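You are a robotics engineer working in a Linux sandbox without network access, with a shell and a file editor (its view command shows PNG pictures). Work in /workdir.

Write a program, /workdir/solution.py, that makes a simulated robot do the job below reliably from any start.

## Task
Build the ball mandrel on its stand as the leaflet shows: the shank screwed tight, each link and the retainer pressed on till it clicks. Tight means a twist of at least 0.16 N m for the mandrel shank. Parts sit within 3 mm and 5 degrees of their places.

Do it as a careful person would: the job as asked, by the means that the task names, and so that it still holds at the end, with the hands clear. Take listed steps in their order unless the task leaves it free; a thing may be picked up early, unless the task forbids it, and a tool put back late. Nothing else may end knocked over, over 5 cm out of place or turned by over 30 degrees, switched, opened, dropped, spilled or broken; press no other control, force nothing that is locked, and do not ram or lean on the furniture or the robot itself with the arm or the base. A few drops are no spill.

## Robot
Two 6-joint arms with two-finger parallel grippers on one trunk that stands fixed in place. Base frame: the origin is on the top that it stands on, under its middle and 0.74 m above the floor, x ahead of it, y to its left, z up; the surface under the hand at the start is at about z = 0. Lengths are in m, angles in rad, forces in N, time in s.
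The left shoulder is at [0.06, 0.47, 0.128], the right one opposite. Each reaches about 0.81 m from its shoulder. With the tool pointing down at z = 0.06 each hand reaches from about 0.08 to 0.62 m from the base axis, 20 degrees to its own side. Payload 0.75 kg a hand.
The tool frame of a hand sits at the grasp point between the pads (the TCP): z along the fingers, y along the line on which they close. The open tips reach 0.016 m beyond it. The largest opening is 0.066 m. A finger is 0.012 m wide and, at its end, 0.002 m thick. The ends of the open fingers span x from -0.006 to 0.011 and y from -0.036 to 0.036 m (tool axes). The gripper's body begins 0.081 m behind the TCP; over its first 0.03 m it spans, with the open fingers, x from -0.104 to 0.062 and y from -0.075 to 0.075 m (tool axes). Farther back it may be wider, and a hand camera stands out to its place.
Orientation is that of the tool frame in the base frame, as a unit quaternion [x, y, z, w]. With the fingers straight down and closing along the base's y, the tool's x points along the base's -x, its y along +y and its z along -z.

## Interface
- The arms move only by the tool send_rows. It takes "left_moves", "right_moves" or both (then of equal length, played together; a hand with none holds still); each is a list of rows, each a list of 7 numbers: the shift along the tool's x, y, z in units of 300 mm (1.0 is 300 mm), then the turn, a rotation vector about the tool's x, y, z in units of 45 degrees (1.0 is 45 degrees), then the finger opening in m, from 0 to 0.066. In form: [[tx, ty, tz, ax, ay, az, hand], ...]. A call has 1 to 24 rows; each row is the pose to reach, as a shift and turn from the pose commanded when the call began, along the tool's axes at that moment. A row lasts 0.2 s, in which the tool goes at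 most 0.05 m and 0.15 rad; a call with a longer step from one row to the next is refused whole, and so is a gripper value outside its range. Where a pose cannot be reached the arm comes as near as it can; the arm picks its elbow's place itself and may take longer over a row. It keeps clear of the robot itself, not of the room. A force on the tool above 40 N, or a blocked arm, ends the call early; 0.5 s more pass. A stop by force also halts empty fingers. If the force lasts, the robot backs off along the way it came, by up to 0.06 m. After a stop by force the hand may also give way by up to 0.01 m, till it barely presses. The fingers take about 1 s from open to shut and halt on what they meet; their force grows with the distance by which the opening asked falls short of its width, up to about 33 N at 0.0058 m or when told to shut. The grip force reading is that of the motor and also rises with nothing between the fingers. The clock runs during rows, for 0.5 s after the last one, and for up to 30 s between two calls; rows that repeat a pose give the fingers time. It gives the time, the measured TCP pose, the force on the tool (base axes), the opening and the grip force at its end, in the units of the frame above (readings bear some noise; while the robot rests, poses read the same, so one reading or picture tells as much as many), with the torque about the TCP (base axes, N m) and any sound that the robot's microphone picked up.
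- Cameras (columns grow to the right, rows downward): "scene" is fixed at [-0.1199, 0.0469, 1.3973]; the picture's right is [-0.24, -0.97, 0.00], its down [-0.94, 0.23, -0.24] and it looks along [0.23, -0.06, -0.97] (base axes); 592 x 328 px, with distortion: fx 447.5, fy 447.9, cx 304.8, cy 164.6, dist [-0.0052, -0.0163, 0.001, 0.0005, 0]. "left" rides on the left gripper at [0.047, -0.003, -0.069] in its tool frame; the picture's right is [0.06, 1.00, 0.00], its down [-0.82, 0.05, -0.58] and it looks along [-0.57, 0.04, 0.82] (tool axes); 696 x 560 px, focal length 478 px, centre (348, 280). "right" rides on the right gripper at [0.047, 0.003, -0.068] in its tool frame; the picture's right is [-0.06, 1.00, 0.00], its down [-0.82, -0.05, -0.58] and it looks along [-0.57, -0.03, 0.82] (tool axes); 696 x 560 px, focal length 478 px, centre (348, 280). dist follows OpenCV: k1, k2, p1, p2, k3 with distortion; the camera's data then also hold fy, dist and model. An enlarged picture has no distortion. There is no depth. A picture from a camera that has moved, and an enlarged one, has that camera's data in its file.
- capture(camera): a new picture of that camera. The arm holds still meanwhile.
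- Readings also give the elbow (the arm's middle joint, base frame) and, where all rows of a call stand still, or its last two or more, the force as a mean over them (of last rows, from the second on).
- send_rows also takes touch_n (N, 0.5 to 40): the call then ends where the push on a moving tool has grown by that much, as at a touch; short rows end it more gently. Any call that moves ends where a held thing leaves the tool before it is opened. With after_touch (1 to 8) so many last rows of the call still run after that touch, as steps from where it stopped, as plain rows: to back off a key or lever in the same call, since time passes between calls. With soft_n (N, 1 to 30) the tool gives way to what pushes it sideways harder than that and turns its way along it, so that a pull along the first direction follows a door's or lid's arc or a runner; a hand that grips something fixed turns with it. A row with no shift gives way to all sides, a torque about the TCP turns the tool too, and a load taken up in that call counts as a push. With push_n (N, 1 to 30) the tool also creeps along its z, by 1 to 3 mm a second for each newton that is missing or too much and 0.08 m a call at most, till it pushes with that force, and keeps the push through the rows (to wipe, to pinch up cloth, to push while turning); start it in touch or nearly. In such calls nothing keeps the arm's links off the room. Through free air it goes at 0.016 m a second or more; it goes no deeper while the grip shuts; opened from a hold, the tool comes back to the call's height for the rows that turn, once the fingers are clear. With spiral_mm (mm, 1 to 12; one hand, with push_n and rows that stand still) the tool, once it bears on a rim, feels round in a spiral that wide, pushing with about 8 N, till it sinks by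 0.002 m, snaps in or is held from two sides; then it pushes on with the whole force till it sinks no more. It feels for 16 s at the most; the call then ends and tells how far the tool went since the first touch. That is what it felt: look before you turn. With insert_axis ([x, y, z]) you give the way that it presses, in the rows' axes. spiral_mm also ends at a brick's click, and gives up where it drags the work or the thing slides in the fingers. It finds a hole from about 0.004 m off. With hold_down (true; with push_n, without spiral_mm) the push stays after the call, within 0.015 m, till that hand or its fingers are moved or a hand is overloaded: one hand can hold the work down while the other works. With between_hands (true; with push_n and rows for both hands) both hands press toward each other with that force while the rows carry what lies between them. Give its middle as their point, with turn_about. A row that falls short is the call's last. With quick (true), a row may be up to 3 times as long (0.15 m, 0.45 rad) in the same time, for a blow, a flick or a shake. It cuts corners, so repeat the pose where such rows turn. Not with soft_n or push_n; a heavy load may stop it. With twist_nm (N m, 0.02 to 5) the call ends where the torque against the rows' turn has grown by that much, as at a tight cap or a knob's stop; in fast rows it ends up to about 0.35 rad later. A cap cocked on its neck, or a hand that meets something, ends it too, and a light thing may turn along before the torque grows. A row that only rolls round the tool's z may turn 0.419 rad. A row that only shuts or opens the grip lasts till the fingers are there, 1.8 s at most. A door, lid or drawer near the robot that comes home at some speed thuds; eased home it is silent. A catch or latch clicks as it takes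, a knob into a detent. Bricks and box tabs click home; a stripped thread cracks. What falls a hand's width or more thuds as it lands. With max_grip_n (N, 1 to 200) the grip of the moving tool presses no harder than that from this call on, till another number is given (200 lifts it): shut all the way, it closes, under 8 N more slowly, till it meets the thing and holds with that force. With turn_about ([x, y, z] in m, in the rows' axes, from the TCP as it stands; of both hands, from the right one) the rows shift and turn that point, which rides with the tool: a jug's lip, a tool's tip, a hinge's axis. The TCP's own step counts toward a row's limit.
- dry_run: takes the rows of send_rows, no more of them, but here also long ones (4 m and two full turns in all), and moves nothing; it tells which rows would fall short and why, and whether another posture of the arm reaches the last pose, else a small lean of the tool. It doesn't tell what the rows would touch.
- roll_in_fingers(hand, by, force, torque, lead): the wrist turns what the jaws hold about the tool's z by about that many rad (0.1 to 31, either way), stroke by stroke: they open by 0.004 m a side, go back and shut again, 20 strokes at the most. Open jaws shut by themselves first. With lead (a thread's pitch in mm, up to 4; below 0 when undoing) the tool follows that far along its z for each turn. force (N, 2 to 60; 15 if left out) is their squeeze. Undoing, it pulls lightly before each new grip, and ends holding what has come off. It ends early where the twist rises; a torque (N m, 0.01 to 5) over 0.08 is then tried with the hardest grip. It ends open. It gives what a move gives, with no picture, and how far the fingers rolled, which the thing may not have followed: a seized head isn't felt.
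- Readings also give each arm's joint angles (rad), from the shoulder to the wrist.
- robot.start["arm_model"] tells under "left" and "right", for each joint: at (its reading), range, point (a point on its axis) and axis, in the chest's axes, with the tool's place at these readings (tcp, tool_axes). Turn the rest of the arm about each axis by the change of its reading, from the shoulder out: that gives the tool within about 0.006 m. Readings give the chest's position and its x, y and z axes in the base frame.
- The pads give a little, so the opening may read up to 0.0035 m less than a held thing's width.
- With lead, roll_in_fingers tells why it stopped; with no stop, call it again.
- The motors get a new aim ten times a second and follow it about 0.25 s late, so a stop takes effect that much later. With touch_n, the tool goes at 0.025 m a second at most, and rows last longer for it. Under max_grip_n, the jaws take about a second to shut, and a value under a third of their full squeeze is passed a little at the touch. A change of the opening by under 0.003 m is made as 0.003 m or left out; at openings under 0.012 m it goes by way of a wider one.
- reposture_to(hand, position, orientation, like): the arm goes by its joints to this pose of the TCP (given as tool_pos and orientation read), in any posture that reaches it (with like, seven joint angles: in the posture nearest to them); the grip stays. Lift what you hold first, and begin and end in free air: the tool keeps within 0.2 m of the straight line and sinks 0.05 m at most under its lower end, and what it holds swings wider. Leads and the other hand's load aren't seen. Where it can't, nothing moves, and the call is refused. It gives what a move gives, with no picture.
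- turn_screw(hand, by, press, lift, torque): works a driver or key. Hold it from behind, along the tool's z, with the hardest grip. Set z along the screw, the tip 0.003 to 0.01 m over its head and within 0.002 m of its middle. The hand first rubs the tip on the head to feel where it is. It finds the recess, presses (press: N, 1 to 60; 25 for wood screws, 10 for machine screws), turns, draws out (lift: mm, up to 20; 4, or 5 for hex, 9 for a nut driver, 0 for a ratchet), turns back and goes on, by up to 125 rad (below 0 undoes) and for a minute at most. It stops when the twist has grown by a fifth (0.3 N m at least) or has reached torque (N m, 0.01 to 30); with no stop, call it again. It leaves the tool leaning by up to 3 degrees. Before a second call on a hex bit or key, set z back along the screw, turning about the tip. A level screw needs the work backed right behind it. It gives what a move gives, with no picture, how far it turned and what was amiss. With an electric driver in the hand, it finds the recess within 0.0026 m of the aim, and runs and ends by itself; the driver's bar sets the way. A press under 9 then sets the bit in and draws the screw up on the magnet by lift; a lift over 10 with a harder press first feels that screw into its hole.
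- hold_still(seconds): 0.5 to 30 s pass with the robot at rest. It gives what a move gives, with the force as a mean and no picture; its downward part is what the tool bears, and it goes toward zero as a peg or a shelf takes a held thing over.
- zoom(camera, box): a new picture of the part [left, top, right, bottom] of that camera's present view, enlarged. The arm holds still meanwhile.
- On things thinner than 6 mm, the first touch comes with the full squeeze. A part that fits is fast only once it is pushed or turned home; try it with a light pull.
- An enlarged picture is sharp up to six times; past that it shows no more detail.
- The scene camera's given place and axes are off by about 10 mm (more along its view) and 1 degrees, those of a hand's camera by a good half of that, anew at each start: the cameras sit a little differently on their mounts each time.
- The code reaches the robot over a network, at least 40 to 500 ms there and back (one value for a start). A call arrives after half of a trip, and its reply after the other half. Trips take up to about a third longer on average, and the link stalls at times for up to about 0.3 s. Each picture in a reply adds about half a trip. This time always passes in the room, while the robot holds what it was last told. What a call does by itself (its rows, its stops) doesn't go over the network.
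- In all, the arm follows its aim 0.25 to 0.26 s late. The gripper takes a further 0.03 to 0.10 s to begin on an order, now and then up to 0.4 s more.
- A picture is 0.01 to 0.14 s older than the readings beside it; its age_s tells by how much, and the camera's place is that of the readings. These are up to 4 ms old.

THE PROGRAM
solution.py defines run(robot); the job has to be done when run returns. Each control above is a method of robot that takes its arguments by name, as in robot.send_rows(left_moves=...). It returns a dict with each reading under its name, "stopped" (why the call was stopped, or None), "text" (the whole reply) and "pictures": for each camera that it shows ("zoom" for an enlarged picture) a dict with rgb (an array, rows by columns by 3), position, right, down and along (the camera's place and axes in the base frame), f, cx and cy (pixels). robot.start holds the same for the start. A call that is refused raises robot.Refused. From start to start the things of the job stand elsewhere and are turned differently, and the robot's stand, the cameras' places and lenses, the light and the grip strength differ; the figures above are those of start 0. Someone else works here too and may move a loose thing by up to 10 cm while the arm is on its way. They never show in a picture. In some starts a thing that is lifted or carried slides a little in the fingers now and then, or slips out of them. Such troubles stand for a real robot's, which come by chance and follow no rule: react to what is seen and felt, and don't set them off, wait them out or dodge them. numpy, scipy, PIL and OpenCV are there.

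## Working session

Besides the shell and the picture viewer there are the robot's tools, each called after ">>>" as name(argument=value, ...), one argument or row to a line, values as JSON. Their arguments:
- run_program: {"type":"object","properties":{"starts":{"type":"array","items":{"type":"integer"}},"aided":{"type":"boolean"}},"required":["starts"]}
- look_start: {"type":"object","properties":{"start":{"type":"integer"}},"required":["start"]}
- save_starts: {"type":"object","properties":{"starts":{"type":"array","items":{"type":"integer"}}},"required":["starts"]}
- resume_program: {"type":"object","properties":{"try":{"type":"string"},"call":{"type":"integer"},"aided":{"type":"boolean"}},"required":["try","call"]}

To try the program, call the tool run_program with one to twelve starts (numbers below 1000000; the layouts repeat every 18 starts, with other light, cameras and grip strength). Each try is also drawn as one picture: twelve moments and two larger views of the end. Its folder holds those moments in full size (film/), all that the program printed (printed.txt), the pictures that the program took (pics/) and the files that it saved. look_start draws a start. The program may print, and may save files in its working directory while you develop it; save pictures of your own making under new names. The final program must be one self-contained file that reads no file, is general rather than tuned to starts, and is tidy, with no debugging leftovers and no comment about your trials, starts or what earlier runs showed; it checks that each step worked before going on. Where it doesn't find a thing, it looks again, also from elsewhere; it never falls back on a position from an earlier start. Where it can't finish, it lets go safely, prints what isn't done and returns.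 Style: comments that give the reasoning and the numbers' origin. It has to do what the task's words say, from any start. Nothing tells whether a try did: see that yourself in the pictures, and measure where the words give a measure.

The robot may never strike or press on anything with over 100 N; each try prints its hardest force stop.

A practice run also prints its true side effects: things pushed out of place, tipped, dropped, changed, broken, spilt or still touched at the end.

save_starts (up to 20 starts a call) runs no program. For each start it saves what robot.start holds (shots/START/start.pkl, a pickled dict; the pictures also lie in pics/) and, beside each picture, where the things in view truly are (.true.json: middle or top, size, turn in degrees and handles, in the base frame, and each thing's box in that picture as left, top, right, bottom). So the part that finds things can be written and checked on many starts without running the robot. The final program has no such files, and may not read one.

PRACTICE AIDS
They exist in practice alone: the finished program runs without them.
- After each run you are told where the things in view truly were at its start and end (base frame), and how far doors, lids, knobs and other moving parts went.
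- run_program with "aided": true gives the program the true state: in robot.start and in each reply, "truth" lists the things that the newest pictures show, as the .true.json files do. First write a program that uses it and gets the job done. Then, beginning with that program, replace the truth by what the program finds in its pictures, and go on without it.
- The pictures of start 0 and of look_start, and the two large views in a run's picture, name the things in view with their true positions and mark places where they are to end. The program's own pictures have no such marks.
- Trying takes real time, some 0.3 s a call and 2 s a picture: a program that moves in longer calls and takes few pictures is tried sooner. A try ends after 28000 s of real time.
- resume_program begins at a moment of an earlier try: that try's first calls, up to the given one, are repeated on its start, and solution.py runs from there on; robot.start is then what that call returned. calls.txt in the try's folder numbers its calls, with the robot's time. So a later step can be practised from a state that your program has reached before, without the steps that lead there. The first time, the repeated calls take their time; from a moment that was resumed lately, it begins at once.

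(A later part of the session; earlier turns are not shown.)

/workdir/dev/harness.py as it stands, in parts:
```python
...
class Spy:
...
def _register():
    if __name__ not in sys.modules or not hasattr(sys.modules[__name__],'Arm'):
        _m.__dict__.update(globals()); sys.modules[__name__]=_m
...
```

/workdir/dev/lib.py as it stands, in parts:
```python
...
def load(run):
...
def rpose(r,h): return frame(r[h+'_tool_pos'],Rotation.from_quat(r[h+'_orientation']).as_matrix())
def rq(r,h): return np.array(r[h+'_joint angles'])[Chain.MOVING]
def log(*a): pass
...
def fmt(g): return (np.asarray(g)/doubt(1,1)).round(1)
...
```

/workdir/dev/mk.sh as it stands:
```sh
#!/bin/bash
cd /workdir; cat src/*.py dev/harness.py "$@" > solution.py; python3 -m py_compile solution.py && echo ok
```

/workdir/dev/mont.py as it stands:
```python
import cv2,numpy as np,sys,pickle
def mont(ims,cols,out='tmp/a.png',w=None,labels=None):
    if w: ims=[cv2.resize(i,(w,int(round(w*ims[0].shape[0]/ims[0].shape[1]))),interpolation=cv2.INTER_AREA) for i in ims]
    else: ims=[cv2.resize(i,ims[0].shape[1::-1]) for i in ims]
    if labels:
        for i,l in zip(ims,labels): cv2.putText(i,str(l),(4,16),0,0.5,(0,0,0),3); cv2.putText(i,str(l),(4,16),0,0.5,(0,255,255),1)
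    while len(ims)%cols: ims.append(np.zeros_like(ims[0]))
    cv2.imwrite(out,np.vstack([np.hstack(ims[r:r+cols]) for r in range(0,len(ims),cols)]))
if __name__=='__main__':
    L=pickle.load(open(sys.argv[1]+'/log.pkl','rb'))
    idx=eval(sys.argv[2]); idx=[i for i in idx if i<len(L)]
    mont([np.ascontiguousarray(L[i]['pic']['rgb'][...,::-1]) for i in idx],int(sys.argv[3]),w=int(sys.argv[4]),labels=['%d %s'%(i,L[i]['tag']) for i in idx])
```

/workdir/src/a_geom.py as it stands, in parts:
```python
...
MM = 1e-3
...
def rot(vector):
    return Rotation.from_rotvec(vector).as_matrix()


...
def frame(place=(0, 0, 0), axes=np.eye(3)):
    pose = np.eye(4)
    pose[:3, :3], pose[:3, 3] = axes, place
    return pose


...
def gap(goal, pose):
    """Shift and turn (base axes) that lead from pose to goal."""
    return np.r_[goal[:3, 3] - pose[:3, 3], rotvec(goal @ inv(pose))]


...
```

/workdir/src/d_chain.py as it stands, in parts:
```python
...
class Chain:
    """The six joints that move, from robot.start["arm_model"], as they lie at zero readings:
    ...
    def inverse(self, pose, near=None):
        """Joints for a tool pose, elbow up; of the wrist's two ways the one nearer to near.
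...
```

```bash
cd /workdir && cat > dev/t16.py <<'EOF'
import sys; sys.path.insert(0,'/workdir/dev')
from lib import *
D=load(sys.argv[1]); a,b=int(sys.argv[2]),int(sys.argv[3]); st=D['start']
ch={h:Chain(st['arm_model'][h],frame(st['chest position'])) for h in('left','right')}
aim={h:rpose(st,h) for h in ch}
for n,name,kw,r in D['events']:
    if name!='send_rows': continue
    h='left' if 'left_moves' in kw else 'right'
    row=np.array(kw[h+'_moves'][-1]); old=aim[h]
    aim[h]=aim[h]@frame(row[:3]*0.3,rot(row[3:6]*np.pi/4))
    if a<=n<=b:
        q=rq(r,h); qa=ch[h].inverse(aim[h],q)
        print(n,h[0],len(kw[h+'_moves']),'step',fmt(gap(aim[h],old)),'at',(rpose(r,h)[:3,3]/MM).round(1),'q',q.round(2),'lead',None if qa is None else (qa-ch[h].inverse(rpose(r,h),q)).round(3)[:5],'F',r[h+'_ft_force'],'STOP' if r['stopped'] else '')
    if r['stopped'] or 'out of reach' in r['text']: aim[h]=rpose(r,h)
EOF
python3 dev/t16.py 030_start47 131 146; python3 dev/t16.py 030_start59 248 257; python3 dev/t16.py 030_start68 62 81
```

```text
131 l 3 step [-0.4 -0.  -1.5 -0.   0.2  0. ] at [286.9 -73.5 103. ] q [ 1.5   0.87  1.06 -1.28  1.41  1.78] lead [ 0.004  0.004 -0.005  0.     0.002] F [0.4, 8.1, 0.2] 
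132 l 3 step [-0.4  0.2 -1.5 -0.1  0.3  0.1] at [286.9 -73.5 103. ] q [ 1.5   0.87  1.06 -1.28  1.41  1.78] lead [ 0.004  0.005 -0.005  0.006  0.001] F [-0.1, 9.6, 1.2] 
133 l 3 step [-0.4  0.2 -2.1 -0.1  0.3  0.1] at [286.9 -73.5 103. ] q [ 1.5   0.87  1.06 -1.28  1.41  1.78] lead [ 0.004  0.006 -0.005  0.012 -0.   ] F [-0.3, 3.5, 2.7] 
134 l 3 step [-0.4  0.3 -1.8 -0.1  0.4  0.1] at [286.9 -73.5 102.9] q [ 1.5   0.87  1.06 -1.28  1.41  1.78] lead [ 0.004  0.008 -0.005  0.016 -0.001] F [-0.4, 2.0, 4.5] 
137 l 3 step [0.  0.  8.5 0.  0.  0. ] at [287.1 -73.4 102.9] q [ 1.5   0.87  1.06 -1.27  1.41  1.78] lead [ 0.005 -0.006 -0.009  0.018  0.004] F [1.0, -6.7, 0.6] 
138 l 2 step [-1.5  0.2  6.4 -0.1  0.2 -0.1] at [287.  -73.  102.9] q [ 1.5   0.87  1.06 -1.27  1.41  1.78] lead [ 0.007 -0.016 -0.011  0.02   0.009] F [3.5, -5.9, -3.2] 
139 l 3 step [-1.4 -0.1  9.7 -0.4  0.  -0.2] at [284.  -72.5 100.3] q [ 1.5   0.87  1.06 -1.25  1.41  1.77] lead [ 0.006 -0.033 -0.01   0.002  0.011] F [4.3, -5.8, -10.2] 
140 l 3 step [ 0.8 -0.2 11.7 -0.7 -0.8 -0.1] at [283.9 -72.3 100.6] q [ 1.5   0.87  1.06 -1.25  1.41  1.77] lead [ 0.006 -0.048 -0.011 -0.012  0.013] F [3.8, -23.0, -16.5] 
141 l 3 step [ 0.8 -0.1 11.5 -0.7 -0.8 -0.1] at [282.7 -72.7 103.4] q [ 1.51  0.87  1.06 -1.26  1.42  1.75] lead [ 0.003 -0.064 -0.009 -0.016  0.008] F [2.7, -30.6, -16.4] 
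142 l 3 step [ 1.8  0.2  9.5 -1.6 -0.4  0.2] at [283.6 -72.7 106.1] q [ 1.51  0.87  1.06 -1.27  1.42  1.76] lead [ 0.001 -0.076 -0.011 -0.012  0.006] F [2.7, -32.7, -19.8] 
143 l 2 step [ 1.1  0.3  7.4 -1.2  0.1  0.1] at [283.5 -72.9 106.9] q [ 1.51  0.87  1.06 -1.27  1.42  1.76] lead [-0.002 -0.091 -0.008 -0.011 -0.   ] F [2.3, -31.7, -20.8] 
144 l 2 step [ 1.2  0.4  6.8 -1.1  0.1  0.1] at [283.6 -72.8 106.4] q [ 1.51  0.87  1.06 -1.26  1.42  1.77] lead [-0.003 -0.102 -0.009 -0.015 -0.001] F [-0.2, 3.6, -3.1] STOP
145 l 3 step [-0.2  0.  26.2 -0.9  5.4  0. ] at [281.5 -70.7 106.5] q [ 1.5   0.84  1.04 -1.16  1.41  1.67] lead [-0.003 -0.036 -0.019 -0.     0.004] F [-0.2, -2.2, -11.5] 
146 l 3 step [ 2.8 -0.8 22.2 -2.4 -0.   0.2] at [283.1 -73.  127.9] q [ 1.49  0.81  1.02 -1.15  1.41  1.66] lead [-0.004 -0.039 -0.011 -0.009 -0.   ] F [1.0, -3.9, -11.1] 
248 r 3 step [ 0.2 -0.5 -1.5 -0.  -0.   0.1] at [291.6  22.8 138.9] q [ 0.77  0.79  1.18  1.32  1.59 -1.95] lead [-0.006  0.01   0.004 -0.003  0.002] F [-2.1, -0.3, 3.9] 
249 r 3 step [ 0.3 -0.4 -1.5 -0.2 -0.   0. ] at [291.5  22.9 138.6] q [ 0.77  0.79  1.18  1.32  1.59 -1.95] lead [-0.007  0.01   0.004 -0.007  0.001] F [-4.5, -1.6, 5.2] 
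250 r 3 step [-0.   0.  -2.6 -0.3 -0.1  0. ] at [291.8  23.5 137.8] q [ 0.77  0.79  1.18  1.32  1.59 -1.95] lead [-0.006  0.01   0.006 -0.015 -0.002] F [-3.8, -1.5, 6.5] 
253 r 3 step [ 0.   0.  13.3  0.   0.   0. ] at [291.6  23.7 135.7] q [ 0.77  0.79  1.17  1.32  1.59 -1.93] lead [-0.008 -0.013 -0.    -0.007  0.008] F [0.5, 3.9, -2.4] 
254 r 3 step [ 0.1 -1.2 12.5  0.7 -0.8 -0. ] at [291.5  23.7 135.8] q [ 0.77  0.79  1.17  1.31  1.59 -1.92] lead [-0.01  -0.036  0.002 -0.002  0.012] F [10.2, 16.9, -10.3] 
255 r 3 step [-0.2 -1.6 15.   1.1 -0.7  0. ] at [291.5  23.8 136.2] q [ 0.77  0.79  1.17  1.31  1.58 -1.92] lead [-0.013 -0.061 -0.     0.004  0.021] F [11.2, 20.0, -17.4] 
256 r 3 step [-0.5 -1.9 14.4  1.4 -0.8  0.1] at [291.3  23.8 138.4] q [ 0.77  0.79  1.17  1.31  1.59 -1.92] lead [-0.016 -0.085  0.003  0.009  0.024] F [-2.5, -3.0, -0.1] STOP
257 r 3 step [ 0.9 -0.7 32.9  1.2 -0.6  0.2] at [290.8  22.9 156.5] q [ 0.77  0.76  1.16  1.31  1.6  -1.88] lead [-0.002 -0.017 -0.017  0.006  0.008] F [0.0, 0.9, -6.0] 
62 r 2 step [ 0.2  0.4  1.1  0.2 -0.  -0.1] at [546.5 -76.7  24. ] q [ 0.68  0.97  0.71 -0.01  1.23  0.06] lead [ 0.    -0.008  0.016 -0.001 -0.013] F [-11.1, -9.4, 0.2] 
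63 r 2 step [ 0.8  0.1  4.9  0.4 -0.5 -0. ] at [546.6 -76.6  22.3] q [ 0.68  0.97  0.72 -0.01  1.22  0.06] lead [-0.    -0.017  0.013 -0.002 -0.008] F [9.5, 7.6, 0.8] 
64 r 2 step [ 0.7 -0.   5.8  0.2 -0.4 -0. ] at [546.2 -76.9  24.8] q [ 0.68  0.97  0.7  -0.01  1.24  0.06] lead [-0.001 -0.029  0.028 -0.003 -0.024] F [-6.5, -4.9, -3.5] 
65 r 2 step [0. 0. 0. 0. 0. 0.] at [546.5 -77.1  23.7] q [ 0.68  0.97  0.71 -0.    1.24  0.06] lead [ 0.001 -0.029  0.023 -0.007 -0.018] F [-7.2, -5.0, -0.1] 
66 r 9 step [-15.3 -12.6  75.    0.    0.    0. ] at [538.2 -83.8  24.3] q [ 0.68  0.95  0.73 -0.    1.27  0.06] lead [ 0.001 -0.155  0.019 -0.006  0.069] F [-2.2, -1.2, 0.0] STOP
69 r 24 step [ -9.9  -8.  266.5  15.6 -19.3   0. ] at [538.3 -83.9  24.3] q [ 0.68  0.95  0.73 -0.01  1.27  0.06] lead [ 0.    -0.429 -0.005  0.     0.003] F [2.7, 0.9, 0.2] STOP
71 r 24 step [-56.4  -8.2 120.4   5.3  -5.3  -9.1] at [537.5 -85.1  24.1] q [ 0.68  0.95  0.74 -0.01  1.27  0.06] lead [ 0.069 -0.407  0.36  -0.051 -0.081] F [1.1, 0.7, -0.4] STOP
73 r 24 step [ -12.6 -146.5  148.7   -2.3    3.4  -11.3] at [ 535.9 -115.3   24.8] q [ 0.64  0.91  0.8  -0.    1.32  0.05] lead [-0.167 -0.395  0.217  0.001  0.178] F [3.7, 3.5, 1.7] STOP
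75 r 24 step [ -28.1 -155.2  166.1   -1.5    2.7  -12.1] at [ 534.2 -145.9   25.6] q [ 0.6   0.87  0.86 -0.    1.35  0.05] lead [-0.18  -0.447  0.234 -0.001  0.203] F [0.3, -0.7, 0.3] STOP
77 r 24 step [-104.5    0.2  116.2    4.1   -5.5  -29. ] at [ 533.7 -145.6   26.1] q [ 0.6   0.87  0.87 -0.    1.35  0.05] lead [ 0.15  -0.495  0.483 -0.078 -0.084] F [2.4, 2.4, 0.3] STOP
79 r 24 step [ -47.  -162.8  184.9   -0.9    1.6  -13.1] at [ 489.4 -307.4  199. ] q [0.36 0.35 1.19 0.   1.6  0.04] lead [ 0.002 -0.022 -0.006 -0.005  0.012] F [13.5, 5.7, -2.6] 
80 r 24 step [-158.1 -130.8  109.9   -0.5    2.   -13.6] at [ 330.4 -440.5  316.8] q [ 0.1  -0.24  1.53  0.01  1.87  0.02] lead [ 0.013 -0.001 -0.013 -0.011  0.015] F [7.1, 0.1, 0.1] 
81 r 5 step [-32.5 -13.6   8.5  -0.    0.3  -2.3] at [ 297.1 -454.9  325.3] q [ 0.06 -0.34  1.59  0.01  1.91  0.02] lead [ 0.018  0.005 -0.019 -0.011  0.02 ] F [8.1, 0.2, -0.7] 
```

```bash
cd /workdir && cat > dev/t17.py <<'EOF'
import sys; sys.path.insert(0,'/workdir/dev')
from lib import *
R=[]
for d in sorted(glob.glob('runs/030*')+glob.glob('runs/026*')):
    D=pickle.load(open(d+'/log.pkl','rb')); st=D['start']
    ch={h:Chain(st['arm_model'][h],frame(st['chest position'])) for h in('left','right')}
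    aim={h:rpose(st,h) for h in ch}; lastq={h:rq(st,h) for h in ch}
    for n,name,kw,r in D['events']:
        if name!='send_rows': continue
        h='left' if 'left_moves' in kw else 'right'
        row=np.array(kw[h+'_moves'][-1])
        aim[h]=aim[h]@frame(row[:3]*0.3,rot(row[3:6]*np.pi/4)); q=rq(r,h)
        if r['stopped'] or 'out of reach' in r['text']: aim[h]=rpose(r,h)
        else:
            qa=ch[h].inverse(aim[h],q); qb=ch[h].inverse(rpose(r,h),q)
            if qa is not None and qb is not None: R.append((int(d.split('start')[1])+(1000 if '030_' in d else 0),n,h=='left',*q[:3],*(qa-qb)[:3],*(q-lastq[h])[:3],r[h+'_gripper_width']))
        lastq[h]=q
R=np.array(R); np.save('tmp/leads.npy',R)
for lo in np.arange(-0.4,1.2,0.2):
    m=(R[:,4]>lo)&(R[:,4]<lo+0.2); up=m&(R[:,10]<-0.01); dn=m&(R[:,10]>0.01)
    if up.sum()>5 and dn.sum()>5: print('q2 %.1f'%lo,'up',up.sum(),np.percentile(R[up,7],[1,10,50,90]).round(3),'down',dn.sum(),np.percentile(R[dn,7],[10,50,90,99]).round(3))
for r in R[R[:,7]<-0.05]: print(r[:3].astype(int),r[3:6].round(2),'lead',r[6:9].round(3),'moved',r[9:12].round(3),r[12])
EOF
python3 dev/t17.py | head -70
```

```text
q2 -0.4 up 403 [-0.055 -0.017 -0.004  0.005] down 111 [-0.032  0.006  0.017  0.054]
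q2 -0.2 up 131 [-0.029 -0.019 -0.009  0.   ] down 130 [-0.001  0.009  0.016  0.033]
q2 0.0 up 154 [-0.035 -0.02  -0.012  0.006] down 182 [-0.005  0.008  0.014  0.026]
q2 0.2 up 329 [-0.044 -0.027 -0.018 -0.002] down 399 [-0.002  0.007  0.017  0.032]
q2 0.4 up 283 [-0.054 -0.035 -0.022 -0.003] down 442 [-0.007  0.007  0.021  0.032]
q2 0.6 up 112 [-0.052 -0.043 -0.023 -0.001] down 272 [-0.016  0.003  0.028  0.034]
q2 0.8 up 32 [-0.044 -0.039 -0.029 -0.023] down 148 [-0.015  0.     0.013  0.043]
[ 43 152   0] [ 0.07 -0.27  1.53] lead [ 0.012 -0.056  0.044] moved [-0.991 -0.622  0.239] 0.0559
[ 43 699   0] [ 0.07 -0.27  1.53] lead [ 0.011 -0.053  0.037] moved [-1.236 -0.764  0.008] 0.0517
[ 43 700   0] [ 0.07 -0.27  1.53] lead [ 0.011 -0.054  0.038] moved [0.    0.    0.002] 0.0517
[ 46 153   0] [ 0.1  -0.27  1.53] lead [ 0.008 -0.052  0.036] moved [-1.174 -0.49   0.058] 0.0561
[ 49 170   0] [ 0.12 -0.26  1.52] lead [ 0.02  -0.051  0.032] moved [-1.117 -0.764  0.478] 0.0562
[ 49 641   0] [ 0.13 -0.25  1.53] lead [ 0.019 -0.055  0.022] moved [-0.434 -0.016 -0.318] 0.0317
[ 50 453   0] [0.31 0.75 0.52] lead [ 0.003 -0.062  0.128] moved [ 0.278  1.052 -1.027] 0.0519
[ 51 159   0] [ 0.07 -0.27  1.52] lead [ 0.008 -0.067  0.053] moved [-1.113 -0.73   0.415] 0.056
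[ 51 298   0] [ 0.07 -0.28  1.54] lead [ 0.007 -0.052  0.031] moved [-0.547  0.138 -0.594] 0.0316
[ 51 363   0] [0.8  0.74 1.14] lead [-0.014 -0.055  0.073] moved [ 0.    -0.002  0.02 ] 0.0231
[ 51 364   0] [0.8  0.74 1.15] lead [-0.011 -0.056  0.064] moved [0.    0.    0.007] 0.0231
[ 51 365   0] [0.8  0.74 1.15] lead [-0.01  -0.054  0.064] moved [0.002 0.    0.   ] 0.0231
[ 51 406   0] [ 0.52 -0.26  1.89] lead [ 0.02  -0.056  0.045] moved [-0.674 -0.756  1.065] 0.0316
[ 51 409   0] [ 0.07 -0.26  1.53] lead [ 0.011 -0.072  0.042] moved [-0.447 -0.003 -0.358] 0.0316
[ 51 469   0] [0.77 0.58 1.34] lead [-0.007 -0.057  0.065] moved [-0.008 -0.011  0.011] 0.0417
[ 51 478   0] [0.74 0.42 1.57] lead [-0.005 -0.051  0.042] moved [-0.004 -0.087 -0.073] 0.0225
[ 51 541   0] [ 0.52 -0.26  1.87] lead [ 0.018 -0.056  0.04 ] moved [-0.673 -0.779  1.109] 0.0321
[ 53 164   0] [ 0.04 -0.29  1.54] lead [ 0.021 -0.052  0.025] moved [-1.133 -0.738  0.434] 0.0564
[ 53 248   0] [0.7  0.85 1.05] lead [-0.009 -0.058  0.058] moved [ 0.    -0.004  0.   ] 0.0391
[ 53 432   0] [ 0.04 -0.29  1.55] lead [ 0.022 -0.056  0.019] moved [-0.508 -0.002 -0.344] 0.0316
[ 55 185   0] [ 0.06 -0.28  1.53] lead [ 0.024 -0.05   0.032] moved [-0.991 -0.633  0.256] 0.0561
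[ 55 508   0] [0.64 0.62 1.34] lead [-0.006 -0.052  0.042] moved [-0.004 -0.018  0.   ] 0.0231
[ 55 553   0] [0.63 0.63 1.34] lead [-0.001 -0.05   0.037] moved [ 0.    -0.017 -0.002] 0.0231
[ 55 671   0] [0.36 0.53 1.46] lead [-0.008 -0.062  0.069] moved [-0.006  0.     0.037] 0.0416
[ 55 672   0] [0.36 0.49 1.48] lead [-0.011 -0.06   0.064] moved [ 0.    -0.037  0.017] 0.0416
[ 55 674   0] [0.38 0.43 1.69] lead [-0.001 -0.058  0.065] moved [ 0.014 -0.064  0.211] 0.0416
[ 55 675   0] [0.39 0.42 1.69] lead [-0.002 -0.053  0.059] moved [ 0.016 -0.002  0.004] 0.0416
[ 55 676   0] [0.39 0.42 1.7 ] lead [-0.001 -0.051  0.057] moved [ 0.    -0.003  0.003] 0.0416
[ 55 682   0] [0.4  0.34 1.67] lead [-0.003 -0.053  0.041] moved [ 0.    -0.098 -0.077] 0.0228
[1047  141    1] [1.51 0.87 1.06] lead [ 0.003 -0.064 -0.009] moved [ 0.004 -0.002  0.   ] 0.0374
[1047  142    1] [1.51 0.87 1.06] lead [ 0.001 -0.076 -0.011] moved [ 0.    -0.002  0.   ] 0.0374
[1047  143    1] [1.51 0.87 1.06] lead [-0.002 -0.091 -0.008] moved [-0.002 -0.001  0.   ] 0.0374
[1059  255    0] [0.77 0.79 1.17] lead [-0.013 -0.061 -0.   ] moved [ 0.001 -0.002  0.   ] 0.0233
[1060  441    0] [ 0.14 -0.23  1.5 ] lead [ 0.026 -0.054  0.041] moved [-1.229 -0.79   0.156] 0.0658
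[1060  442    0] [ 0.08 -0.26  1.51] lead [ 0.022 -0.054  0.04 ] moved [-0.059 -0.035  0.01 ] 0.0658
[1061  573    0] [0.28 0.64 1.28] lead [-0.013 -0.057  0.076] moved [-0.007  0.001  0.042] 0.0419
[1061  574    0] [0.28 0.61 1.29] lead [-0.014 -0.062  0.077] moved [-0.001 -0.028  0.012] 0.0419
[1061  584    0] [0.31 0.44 1.52] lead [-0.007 -0.054  0.048] moved [ 0.    -0.086 -0.075] 0.0229
```

```bash
cd /workdir && cat > dev/run6.py <<'EOF'


def run(robot):
    robot = Spy(robot); _register()
    for c in ('scene', 'left', 'right'):
        r = robot.capture(camera=c)
        cv2.imwrite('v_%s.png' % c, cv2.resize(r['pictures'][c]['rgb'][..., ::-1], None, fx=(1.7 if c == 'scene' else 1), fy=(1.7 if c == 'scene' else 1)))
    for k in range(2):
        r = robot.hold_still(seconds=2)
        print(r['text'][:900])
EOF
dev/mk.sh dev/run6.py
```

```text
ok
```

>>> resume_program(
  try="030_start59",
  call=255,
)

```text
start 59: the program ran to its end; ended at 439 s after 5 calls; force stops 0; side effects: mdl link mid is still touched; picture: runs/031_start59/film.png
truly, at the start (base frame, m): mandrel ball middle [0.186, -0.073, 0.009], turned 159.0 degrees; mandrel ball middle [0.138, 0.005, 0.009], turned 123.0 degrees; mandrel ball middle [0.26, 0.279, 0.009], turned 12.0 degrees; mandrel shank middle [0.203, 0.375, 0.019], turned -100.0 degrees; steel mandrel link middle [0.233, -0.176, 0.01], turned 59.0 degrees; black mandrel link middle [0.327, -0.25, 0.01], turned -135.0 degrees; blue ball retainer middle [0.382, -0.026, 0.009], turned 159.0 degrees; leaflet middle [0.614, 0.104, 0.133], turned -82.0 degrees
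truly, at the end (base frame, m): mandrel ball middle [0.186, -0.073, 0.009], turned 159.0 degrees; mandrel ball middle [0.138, 0.005, 0.009], turned 123.0 degrees; mandrel ball middle [0.288, 0.028, 0.109], turned -168.0 degrees; mandrel shank middle [0.288, 0.028, 0.084], turned 24.0 degrees; steel mandrel link middle [0.291, 0.023, 0.164], turned -35.0 degrees; black mandrel link middle [0.327, -0.25, 0.01], turned -135.0 degrees; blue ball retainer middle [0.382, -0.026, 0.009], turned 159.0 degrees; leaflet middle [0.614, 0.104, 0.133], turned -82.0 degrees
clock: 435.7
left_tool_pos: [0.3074, 0.2289, 0.2003]
left_orientation: [0.728, 0.602, -0.248, 0.212]
left_ft_force: [0.1, -0.8, 0.5]
left_mean force: [0.24, 0.22, 0.36]
left_ft_torque: [0.06, 0.0, -0.02]
left_gripper_width: 0.066
left_grasp_force: 0.1
left_joint angles: [0.419, -0.185, 0.0, 2.012, 0.691, 1.216, -1.557]
left_elbow: [0.0632, 0.4688, 0.434]
right_tool_pos: [0.2942, 0.0186, 0.1563]
right_orientation: [0.733, -0.279, -0.588, -0.198]
right_ft_force: [1.2, 0.0, -4.2]
right_mean force: [5.58, 9.31, -9.58]
right_ft_torque: [0.05, -0.11, -0.22]
right_gripper_width: 0.0233
right_grasp_force: 25.1
right_joint angles: [0.759, 0.754, 0.0, 1.169, 1.309, 1.604, -1.904]
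right_elbow: [0.2399, -0.299, 0.306]
chest position: [0.0, 0.0001, 0.1281]
chest axes: [[1.0, 0.0, 0.0], [0.0, 1.0, 0.0], [0.0, 0.0, 1.0]]
clock: 438.4
left_tool_pos: [0.3074, 0.2289, 0.2002]
left_orientation: [0.728, 0.602, -0.248, 0.212]
left_ft_force: [0.3, -0.1, 0.8]
left_mean force: [0.19, 0.25, 0.57]
left_ft_torque: [0.06, 0.0, -0.04]
left_gripper_width: 0.066
left_grasp_force: 0.1
left_joint angles: [0.419, -0.185, 0.0, 2.012, 0.691, 1.216, -1.557]
left_elbow: [0.0632, 0.4688, 0.434]
right_tool_pos: [0.2942, 0.0187, 0.1572]
right_orientation: [0.734, -0.278, -0.588, -0.198]
right_ft_force: [1.7, 2.2, -4.0]
right_mean force: [1.04, 1.61, -4.61]
right_ft_torque: [0.03, -0.05, -0.13]
right_gripper_width: 0.0233
right_grasp_force: 25.1
right_joint angles: [0.759, 0.752, 0.0, 1.169, 1.309, 1.604, -1.904]
right_elbow: [0.2399, -0.299, 0.306]
chest position: [0.0, 0.0001, 0.1281]
chest axes: [[1.0, 0.0, 0.0], [0.0, 1.0, 0.0], [0.0, 0.0, 1.0]]
```

```bash
cd /workdir && python3 -c "
import cv2,glob,numpy as np
d=sorted(glob.glob('runs/031*'))[0]
ims=[cv2.imread(d+'/v_%s.png'%c) for c in ('scene','left','right')]
ims=[cv2.resize(i,(int(i.shape[1]*440/i.shape[0]),440)) for i in ims]
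cv2.imwrite('tmp/a.png',np.hstack(ims))"
```

```text
(no output)
```

View /workdir/tmp/a.png

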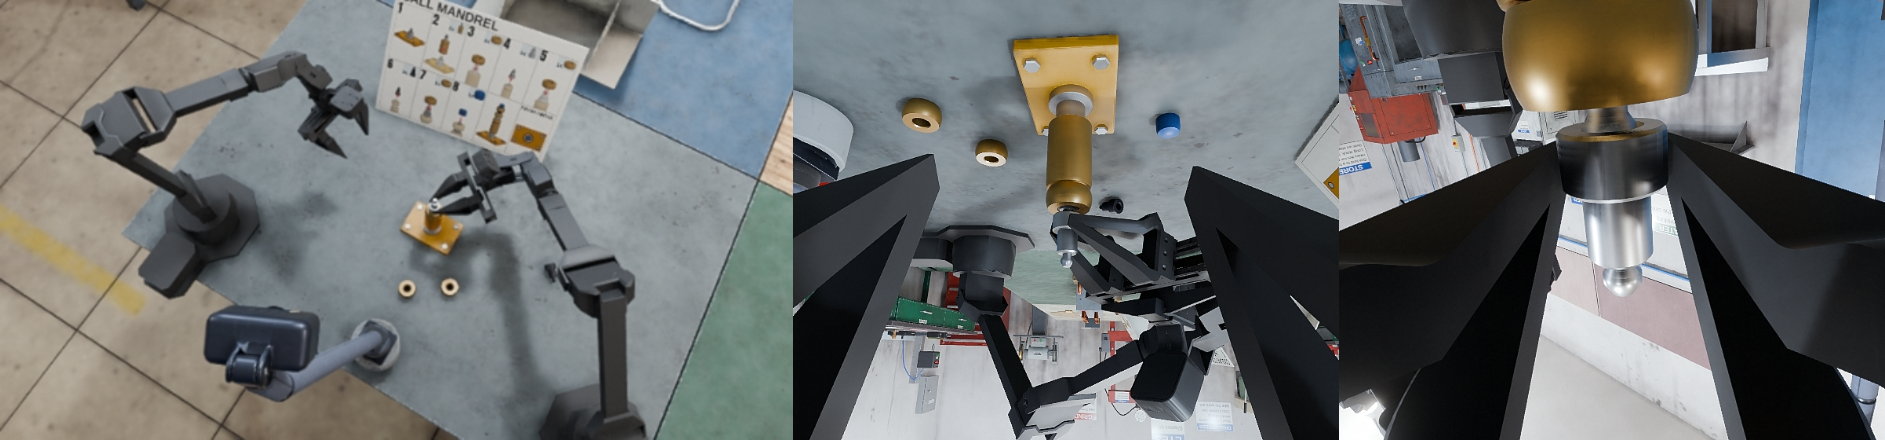

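```bash
cd /workdir && cat dev/mk.sh && sh dev/mk.sh; wc -l src/*.py solution.py && cat src/e_arm.py
```

```text
#!/bin/bash
cd /workdir; cat src/*.py dev/harness.py "$@" > solution.py; python3 -m py_compile solution.py && echo ok
ok
   111 src/a_geom.py
   195 src/b_shapes.py
   208 src/c_vision.py
    66 src/d_chain.py
   253 src/e_arm.py
   150 src/f_room.py
   168 src/g_find.py
   152 src/h_job.py
   652 src/i_job.py
  2017 solution.py
  3972 total
# ---------------------------------------------------------------- one arm with its camera

OPEN = 0.066
TIPS = np.array([4, 0, 16]) * MM    # the middle of the fingertips in tool axes
STIFFNESS = 230                     # N m for each rad by which a joint is held off its aim
ROW_SHIFT, ROW_TURN, ROWS = 0.3, np.pi / 4, 24
# The hand's bulk as balls (x, y, z, radius in mm, tool axes): rail, camera, the housing
# opposite it, motor and wrist; and one finger (y from half the opening).
HAND_BALLS = np.array([[0, y, -88, 24] for y in (-58, -29, 0, 29, 58)]
                      + [[53, 0, -79, 14], [-88, -13, -112, 22], [-88, 13, -112, 22], [-58, 0, -125, 22],
                         [-5, 0, -122, 35], [0, 0, -160, 35], [0, 0, -200, 42]]) * MM
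FINGER_BALLS = np.array([[3.5, 0, 10, 5], [2.5, 3, -1, 8], [1, 7, -16, 13], [-1, 13, -35, 20],
                         [-3, 17, -56, 26]]) * MM
FINGER_COUNT = 2 * len(FINGER_BALLS)


class Arm:
    """Poses are true ones: the readings corrected by the joints' zero errors. Only aim, the
    pose last commanded, is kept in the robot's own terms."""

    def __init__(self, robot, name):
        self.robot, self.name = robot, name
        self.side = 1 if name == "left" else -1
        start = robot.start
        self.chain = Chain(start["arm_model"][name], frame(start["chest position"]))
        self.errors = np.zeros(6)
        self.take_readings(start)
        self.aim = self.reading
        self.grip = min(self.opening, OPEN)
        # The camera's place on the hand as the robot's description gives it.
        self.mount = self.stated_mount = camera_pose({
            "position": [0.0471, -0.003 * self.side, -0.0683], "right": [0.0606 * self.side, 0.9982, 0],
            "down": [-0.8169, 0.0494 * self.side, -0.5746], "along": [-0.5736, 0.035 * self.side, 0.8184]})
        self.held = None        # the part in the fingers, its pose in tool axes
        self.exit = None        # at close quarters: the pose and the opening for a straight way out
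        self.heard = ""
        self.cut_short = False
        self.stuck = 0

    def take_readings(self, reply):
        self.reading = frame(reply[self.name + "_tool_pos"],
                             Rotation.from_quat(reply[self.name + "_orientation"]).as_matrix())
        self.read_joints = np.array(reply[self.name + "_joint angles"])[Chain.MOVING]
        self.opening = reply[self.name + "_gripper_width"]
        self.wrench = np.r_[reply.get(self.name + "_mean force", reply[self.name + "_ft_force"]),
                            reply[self.name + "_ft_torque"]]

    def corrected(self, reading, read_joints, errors):
        return self.chain.forward(read_joints + errors) @ inv(self.chain.forward(read_joints)) @ reading

    @property
    def pose(self):
        return self.corrected(self.reading, self.read_joints, self.errors)

    @property
    def joints(self):
        return self.read_joints + self.errors

    @property
    def rolled(self):
        """The last joint's angle, counted about the tool's z: clockwise as the hand sees it."""
        return self.joints[5] * self.chain.axes[5, 2]

    @property
    def pushing(self):
        """The downward push (N) by the shoulder's torque alone, which the other joints' friction doesn't blur."""
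        slopes = self.chain.jacobian(self.joints)[:, 1]
        return float(slopes @ self.wrench / min(slopes[2], -0.1))

    @property
    def twisting(self):
        """The torque (N m) against a roll about the tool's z."""
        return float(-self.wrench[3:] @ self.pose[:3, 2])

    def as_read(self, joints):
        return self.chain.forward(joints - self.errors)

    def solve(self, pose, margin=0.1):
        """Joints for a pose, if the arm works well there: off its limits, not quite stretched,
        and with the wrist bent, since a straight wrist has to whirl for small corrections."""
        joints = self.chain.inverse(pose)
        if joints is None or self.chain.room(joints - self.errors) < margin:
            return None
        return joints if joints[4] > 0.2 + margin and joints[2] > self.chain.lean + 0.2 + margin else None

    def balls(self, joints, opening=None, load=None):
        """The arm's bulk as balls (x, y, z, radius), with a load's (in tool axes) if given."""
        opening = self.opening if opening is None else opening
        links = self.chain.links(joints)
        tool = links[-1] @ self.chain.tool
        local = np.vstack([(FINGER_BALLS + [0, opening / 2, 0, 0]) * [1, side, 1, 1] for side in (-1, 1)]
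                          + [HAND_BALLS] + ([] if load is None else [load]))
        elbow, wrist = put(links[1], self.chain.points[2]), put(links[2], self.chain.wrist)
        limbs = np.vstack([np.linspace(elbow, wrist, 7)[:-1], np.linspace(elbow, self.chain.shoulder, 6)[1:3]])
        return np.vstack([put_balls(tool, local), np.c_[limbs, np.full(len(limbs), 0.04)]])

    def rows(self, aims):
        rows, turn = [], np.zeros(3)
        for step in (inv(self.aim) @ aim for aim in aims):
            # Past half a turn the rotation vector has to grow on; the short way round is another move.
            least = rotvec(step)
            turn = min(least, least - 2 * np.pi * unit(least), key=lambda way: norm(way - turn))
            rows.append(np.r_[step[:3, 3] / ROW_SHIFT, turn / ROW_TURN, self.grip].tolist())
        return {self.name + "_moves": rows}

    def send(self, aims, **options):
        """Runs through the aims. After a stop or a shortfall the robot's aim is about where
        the tool stands, and the rest is left out."""
        self.stuck = 0
        for first in range(0, len(aims), ROWS):
            batch = aims[first:first + ROWS]
            reply = self.robot.send_rows(**self.rows(batch), **options)
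            self.take_readings(reply)
            self.cut_short = bool(reply["stopped"]) or "out of reach" in reply["text"]
            self.heard += str(reply.get("heard") or "")
            self.aim = self.reading if self.cut_short else batch[-1]
            if self.cut_short or reply.get("heard"): log("  !!", self.name, short(reply))  #DEV
            if self.held is not None and self.grip == 0 and self.opening < 0.004:
                kind, self.held = self.held.kind, None
                raise Trouble("the %s slipped out of the fingers" % kind)
            if self.cut_short:
                break

    def step(self, by, pace=0.03, rest=1, **options):
        """Moves the aim by a shift and turn (base axes), in a straight line."""
        count = int(max(norm(by[:3]) / pace, norm(by[3:]) / 0.12)) + 1
        aims = [moved(self.aim, by * (k + 1) / count) for k in range(count)]
        self.send(aims + aims[-1:] * rest, **options)

    def roll(self, angle, lead=0.0, rest=1, **options):
        """Turns the last joint alone, while the tool advances by lead (m) a turn."""
        count = int(abs(angle) / 0.4) + 1
        aims = [self.aim @ frame(part * lead / (2 * np.pi) * UP, rot(part * UP))
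                for part in np.linspace(0, angle, count + 1)[1:]]
        self.send(aims + aims[-1:] * rest, **options)

    def relax(self):
        """Takes the aim back to where the tool stands, so that it no longer presses or twists."""
        self.step(gap(self.reading, self.aim), pace=0.008)

    def miss(self, goal):
        """Shift and turn that are lacking for a pose. With a part in hand, its mouth is what counts."""
        mouth = np.eye(4) if self.held is None else frame(self.held.pose[:3, 3])
        return gap(goal @ mouth, self.pose @ mouth)

    def lead(self, by, pace, **options):
        """Moves the aim by an angle for each joint."""
        aimed = self.chain.inverse(self.aim, self.read_joints)
        if aimed is None:
            raise Trouble("the %s arm is too short for a move" % self.name)
        self.step(gap(self.chain.forward(aimed + by), self.chain.forward(aimed)), pace, **options)

    def bear(self, goal, force):
        """Adds a force (N, base axes) to the push of the fingertips, and keeps them over their place
        in a pose. An aim moved along the force would also tilt and shift the soft arm, so each joint
        is led by its own share of the load."""
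        slopes = self.chain.jacobian(self.joints, TIPS)
        miss = gap(goal @ frame(TIPS), self.pose @ frame(TIPS)) * [1, 1, 0, 1, 1, 0]
        self.lead(0.8 * np.linalg.solve(slopes, miss) + force @ slopes[:3] / STIFFNESS, 0.003, rest=3)

    def nudge(self, goal, slack=0.0, pace=0.01, **options):
        """Leads the aim on by what each joint lacks for the goal. Shoulder and elbow have much friction
        and move in jerks: they are left alone for small errors (slack: m of height), which the
        other joints make up for. The shoulder gets a larger lead while it doesn't follow."""
        before = self.chain.inverse(self.reading, self.read_joints)
        wanted = self.chain.inverse(goal, self.joints)
        if wanted is None or before is None:
            raise Trouble("the %s arm is too short for a move" % self.name)
        lack = wanted - self.chain.inverse(self.pose, self.joints)
        used = abs(lack) >= [0, slack / 0.5, 0.01, 0, 0, 0]
        if not used.all():
            mouth = np.zeros(3) if self.held is None else self.held.pose[:3, 3]
            slopes = self.chain.jacobian(wanted, mouth) / doubt((0.3, 0.3, 0.5 + slack / MM), (0.7, 0.7, 1.5))[:, None]
            lack[used], lack[~used] = np.linalg.lstsq(slopes[:, used], slopes @ lack, rcond=0.02)[0], 0
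        lead = lack - 0.25 * np.clip(lack, -0.02, 0.02)
        if self.stuck * lack[1] > 0:
            lead[1] += np.clip(lack[1], -0.006, 0.006)
        self.lead(lead, pace, **options)
        gone = self.read_joints[1] - before[1]
        self.stuck = np.sign(lack[1]) if gone * np.sign(lack[1]) < 0.3 * abs(lack[1]) else 0

    def settle(self, goal, level=1.0, height=1.5, tries=12, pace=0.01):
        """Creeps up on a pose till it is within so many mm of it, sideways and in height.
        Friction alone reads as a push of up to some 10 N; more means that something is in the way."""
        for attempt in range(tries + 1):
            miss = self.miss(goal)
            if norm(miss[:2]) < level * MM and abs(miss[2]) < height * MM and norm(miss[3:5]) < 1.2 * DEG:
                return True
            if attempt < tries:
                self.nudge(goal, 0.7 * height * MM, pace)
                if self.cut_short or (self.pushing > 16 and miss[2] < 0):
                    raise Trouble("the %s hand met something" % self.name)
        log("  unsettled", fmt(miss), level, height)  #DEV
        return False

    def travel(self, path):
        """Follows straight lines in the joints through the postures of a path. Fast joints read as
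        a force on the tool, which with the heavy shank in hand soon comes to the robot's limit."""
        heavy = self.held is not None and self.held.kind == "shank"
        pace = np.array([0.06, 0.025, 0.035, 0.1, 0.1, 0.1] if heavy else [0.09, 0.055, 0.07, 0.2, 0.2, 0.2])
        aims, last = [], self.joints
        for joints in path:
            # The straighter the elbow, the larger the force that its friction reads as.
            bend = np.clip((min(joints[2], last[2]) - self.chain.lean) / 0.7, 0.4, 1)
            count = int((abs(joints - last) / pace / bend).max()) + 1
            while True:
                poses = [self.as_read(between) for between in np.linspace(last, joints, count + 1)]
                steps = np.array([gap(b, a) for a, b in zip(poses, poses[1:])])
                if (np.linalg.norm(steps.reshape(-1, 2, 3), axis=2) < [0.04, 0.13]).all():
                    break
                count += 1
            # The arm trails its aim and would cut the corner without a pause there.
            aims += poses[1:] + poses[-1:]
            last = joints
        # The aim leads the tool by some millimetres, so the first row is a short one.
        self.send([moved(self.aim, gap(aims[0], self.aim) / 2)] + aims)
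        if self.cut_short:
            raise Trouble("the %s arm was stopped on its way" % self.name)

    def allows(self, path):
        """Whether the robot would follow a path: it keeps its own distance from its body."""
        stops = [self.joints] + list(path)
        count = ROWS // len(path)
        aims = [self.as_read(a + (b - a) * (k + 1) / count) for a, b in zip(stops, stops[1:]) for k in range(count)]
        try:
            return "fall short" not in self.robot.dry_run(**self.rows(aims))["text"]
        except self.robot.Refused:
            return True

    def fingers(self, opening, **options):
        self.grip = min(opening, OPEN)
        self.send([self.aim] * 2, **options)

    def look(self, at=None, field=None):
        picture = take_picture(self.robot, self.name, self.pose @ self.mount, at, field)
        # The arm creeps on for a while after a move; the picture tells where it has got to.
        self.reading = camera_pose(picture) @ inv(self.stated_mount)
        view = View(picture, self.pose @ self.mount)
        view.blockers = [(Block(corners), self.pose) for corners in both_fingers(FINGER_BULK, self.opening)]
        return view

    def find_mount(self, picture):
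        """Where the camera sits on the hand, from the open fingers' outline in its picture."""
        view = View(picture, self.stated_mount)
        shape = Lines(*both_fingers(FINGER_OUTLINE, self.opening))
        found = search(view, shape, at_depths(view, frame(), TIPS, range(-24, 25, 2)), TIPS, 15 * MM, 0.6 * MM)
        fit = max((refine(view, shape, pose, TIPS, frame(), doubt(8, 0.4), MM) for _, pose in found[:3]),
                  key=lambda fit: fit.score)
        if fit.score > 0.8:
            self.mount = inv(fit.pose) @ self.stated_mount
        return fit.score > 0.8
```

```bash
cd /workdir && cat src/h_job.py
```

```text
# ---------------------------------------------------------------- finding one's way about

class Bench:
    """The arms, the cameras and what is known of the things on the table."""

    # Places (x, y, heading in degrees) for the left hand, from which it looks over the table;
    # they lie higher than the leaflet's top. The right hand takes their mirror images.
    OUTLOOKS = ((0.3, 0.3, -60), (0.3, 0.2, -20), (0.3, 0.25, -120))

    def __init__(self, robot):
        self.robot = robot
        self.arms = [Arm(robot, name) for name in ("left", "right")]
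        self.scene = Scene(robot)
        self.room = Room(self.arms)
        self.survey = Survey(self.room)
        self.letdowns = []      # places where a hand found no part although one had been made out

    def other(self, arm):
        return self.arms[1 - self.arms.index(arm)]

    def park(self, arm):
        """High up on its own side, where it is clear of the work and hides little."""
        joints = arm.chain.inverse(frame([0.3, 0.45 * arm.side, 0.33], tool_axes(-0.08 * arm.side, 0)))
        if arm.held is None:
            arm.grip = OPEN
        if abs(joints - arm.joints).max() < 0.15:
            return
        if self.room.leaflet is None:
            arm.travel([arm.joints - 0.3 * np.eye(6)[1], joints])
        elif not self.room.go(arm, joints):
            raise Trouble("there is no way home for the %s arm" % arm.name)

    def cameras(self):
        """The scene camera with the arms out of its way, then the hands' cameras from several places."""
        for arm in self.arms:
            self.park(arm)
        yield self.scene
        for arm in self.arms:
            for x, y, yaw in self.OUTLOOKS:
                joints = arm.solve(frame([x, y * arm.side, 0.31], tool_axes(yaw * arm.side * DEG, -10 * DEG)))
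                if joints is not None and self.room.go(arm, joints):
                    yield arm
            yield self.scene
            self.park(arm)

    def spots(self, view, large=False):
        room = self.room
        balls = np.vstack([room.BODY] + [arm.balls(arm.joints) for arm in self.arms] + [p.balls for p in room.stack])
        hulls = [] if room.leaflet is None else [put(room.leaflet, PAGE * 1.05)]
        if not large:
            hulls += [put(room.stand, room.PLATE * scale) for scale in ([1.03, 1.03, 0.7], [0.3, 0.2, 3.4])]
        return spots(view, balls, hulls, large)

    def find_fixtures(self):
        """The leaflet, which is the one tall thing about, and the stand."""
        room, leaflet = self.room, (0, None)
        for camera in self.cameras():
            view = camera.look()
            leaflet = max(leaflet, find_leaflet(view), key=lambda found: found[0])
            log("leaflet", round(leaflet[0], 2), leaflet[1][:2, 3].round(3), round(bearing(leaflet[1][:3, 0]) / DEG))  #DEV
            room.leaflet = leaflet[1] if leaflet[0] > 1.7 else None
            for place, _ in self.spots(view, large=True)[:4]:
                if room.stand is None:
                    close = camera.look(place, 0.22)
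                    guesses = [frame(place * [1, 1, 0], rot(yaw * DEG * UP)) for yaw in range(0, 180, 10)]
                    fit = see_stand(close, guesses, 0.04, doubt(25, (2, 2, 8)))
                    log("stand", round(fit.score, 2), fit.pose[:3, 3].round(3), np.round(tint(close, STAND, fit.pose), 2)); snap("stand", close, (STAND, fit.pose))  #DEV
                    if fit.score > 0.55 and tint(close, STAND, fit.pose)[1] > 0.15:
                        room.stand = flat(frame(close.on_level(close.project(fit.pivot), 0.02), fit.pose[:3, :3]))
            if room.stand is not None and leaflet[0] > 1.9:
                return
        if room.stand is None:
            raise Trouble("the stand is nowhere to be seen")
        room.leaflet = leaflet[1]

    def survey_arm(self, arm):
        """Looks at the stand from five postures that differ as much as the room allows."""
        self.park(self.other(arm))
        room, sights = self.room, []
        distances, target, postures = room.gauge(arm), room.stand[:3, 3] + 0.03 * UP, []
        for yaw, pitch, away in product(range(0, 360, 15), (0, 20, 40), (0.18, 0.23)):
            axes = tool_axes(yaw * DEG, pitch * DEG)
            pose = frame(target - axes @ put(arm.mount, away * UP), axes)
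            joints = arm.solve(pose, 0.2)
            sight = np.c_[np.linspace(target, put(pose, arm.mount[:3, 3]), 10)[4:], np.zeros(6)]
            if joints is not None and min(distances(arm.balls(joints)).min(), 2 * distances(sight).min()) > 0.05:
                if abs(joints[5]) < 2:
                    postures.append(joints)
        tried = []
        while postures and len(sights) < 5 and len(tried) < 10:
            # First the plainest posture, since nothing is known yet of the arm's errors.
            merits = [min(norm(joints - last) for last in tried) if tried else -norm(joints[[3, 5]])
                      for joints in postures]
            tried.append(postures.pop(int(np.argmax(merits))))
            if room.go(arm, tried[-1]):
                view = arm.look()
                guesses = [turned(room.stand, yaw * DEG * UP, target) for yaw in (-7, 0, 7)]
                fit = see_stand(view, guesses, 0.05 if len(sights) > 1 else 0.08, doubt(20, 8))
                log(arm.name, "stand", round(fit.score, 2), tried[-1].round(2), fmt(gap(fit.pose, room.stand))); snap("cal", view, (STAND, fit.pose))  #DEV
                if fit.score > 0.6:
                    sights.append(fit)
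                    self.survey.add(arm, fit.pose)
        log(arm.name, "errors", (arm.errors / DEG).round(1), len(postures), room.stand[:2, 3])  #DEV
        if len(sights) < 2:
            raise Trouble("the %s hand's camera cannot make out the stand" % arm.name)

    def aim_scene_camera(self):
        """The scene camera is off by centimetres on the table; the surveyed stand sets it right."""
        for arm in self.arms:
            self.park(arm)
        view = self.scene.look(self.room.stand[:3, 3], 0.24)
        fit = see_stand(view, [self.room.stand], 0.06, doubt(25, 1))
        log("scene", round(fit.score, 2), fmt(gap(fit.pose, self.room.stand)))  #DEV
        if fit.score > 0.55:
            correction = self.room.stand @ inv(fit.pose)
            self.scene.pose, self.room.leaflet = correction @ self.scene.pose, flat(correction @ self.room.leaflet)

    def prepare(self):
        for arm in self.arms:
            found = arm.find_mount(self.robot.start["pictures"][arm.name])
            self.park(arm)
            if not found:
                arm.find_mount(self.robot.capture(camera=arm.name)["pictures"][arm.name])
        self.find_fixtures()
        for arm in self.arms:
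            self.survey_arm(arm)
        self.room.margin = 0.02
        self.aim_scene_camera()

    def take_stock(self, kinds):
        """Looks about till a loose part of each of the kinds is known."""
        room = self.room

        def missing():
            return Counter(kinds) - Counter(part.kind for part in room.loose)

        for camera in self.cameras() if missing() else ():
            for place, warmth in self.spots(camera.look())[:14]:
                if missing() and all(norm((place - part.middle)[:2]) > 0.025 for part in room.loose):
                    view = camera.look(place, 0.15)
                    view.blockers += [(STAND, room.stand)] + [(part.shape, part.pose) for part in room.stack]
                    letdowns = sum(norm((place - known)[:2]) < 0.035 for known in self.letdowns)
                    part = identify(view, place, warmth, 0.55 + 0.12 * letdowns)
                    snap("spot", view, *([(part.shape, part.pose)] if part else []))  #DEV
                    if part and part.kind in kinds and all(norm(part.middle - known.middle) > 0.02
                                                           for known in room.loose):
                        room.loose.append(part)
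            if not missing():
                break
        log("stock; missing", dict(missing()))  #DEV
```

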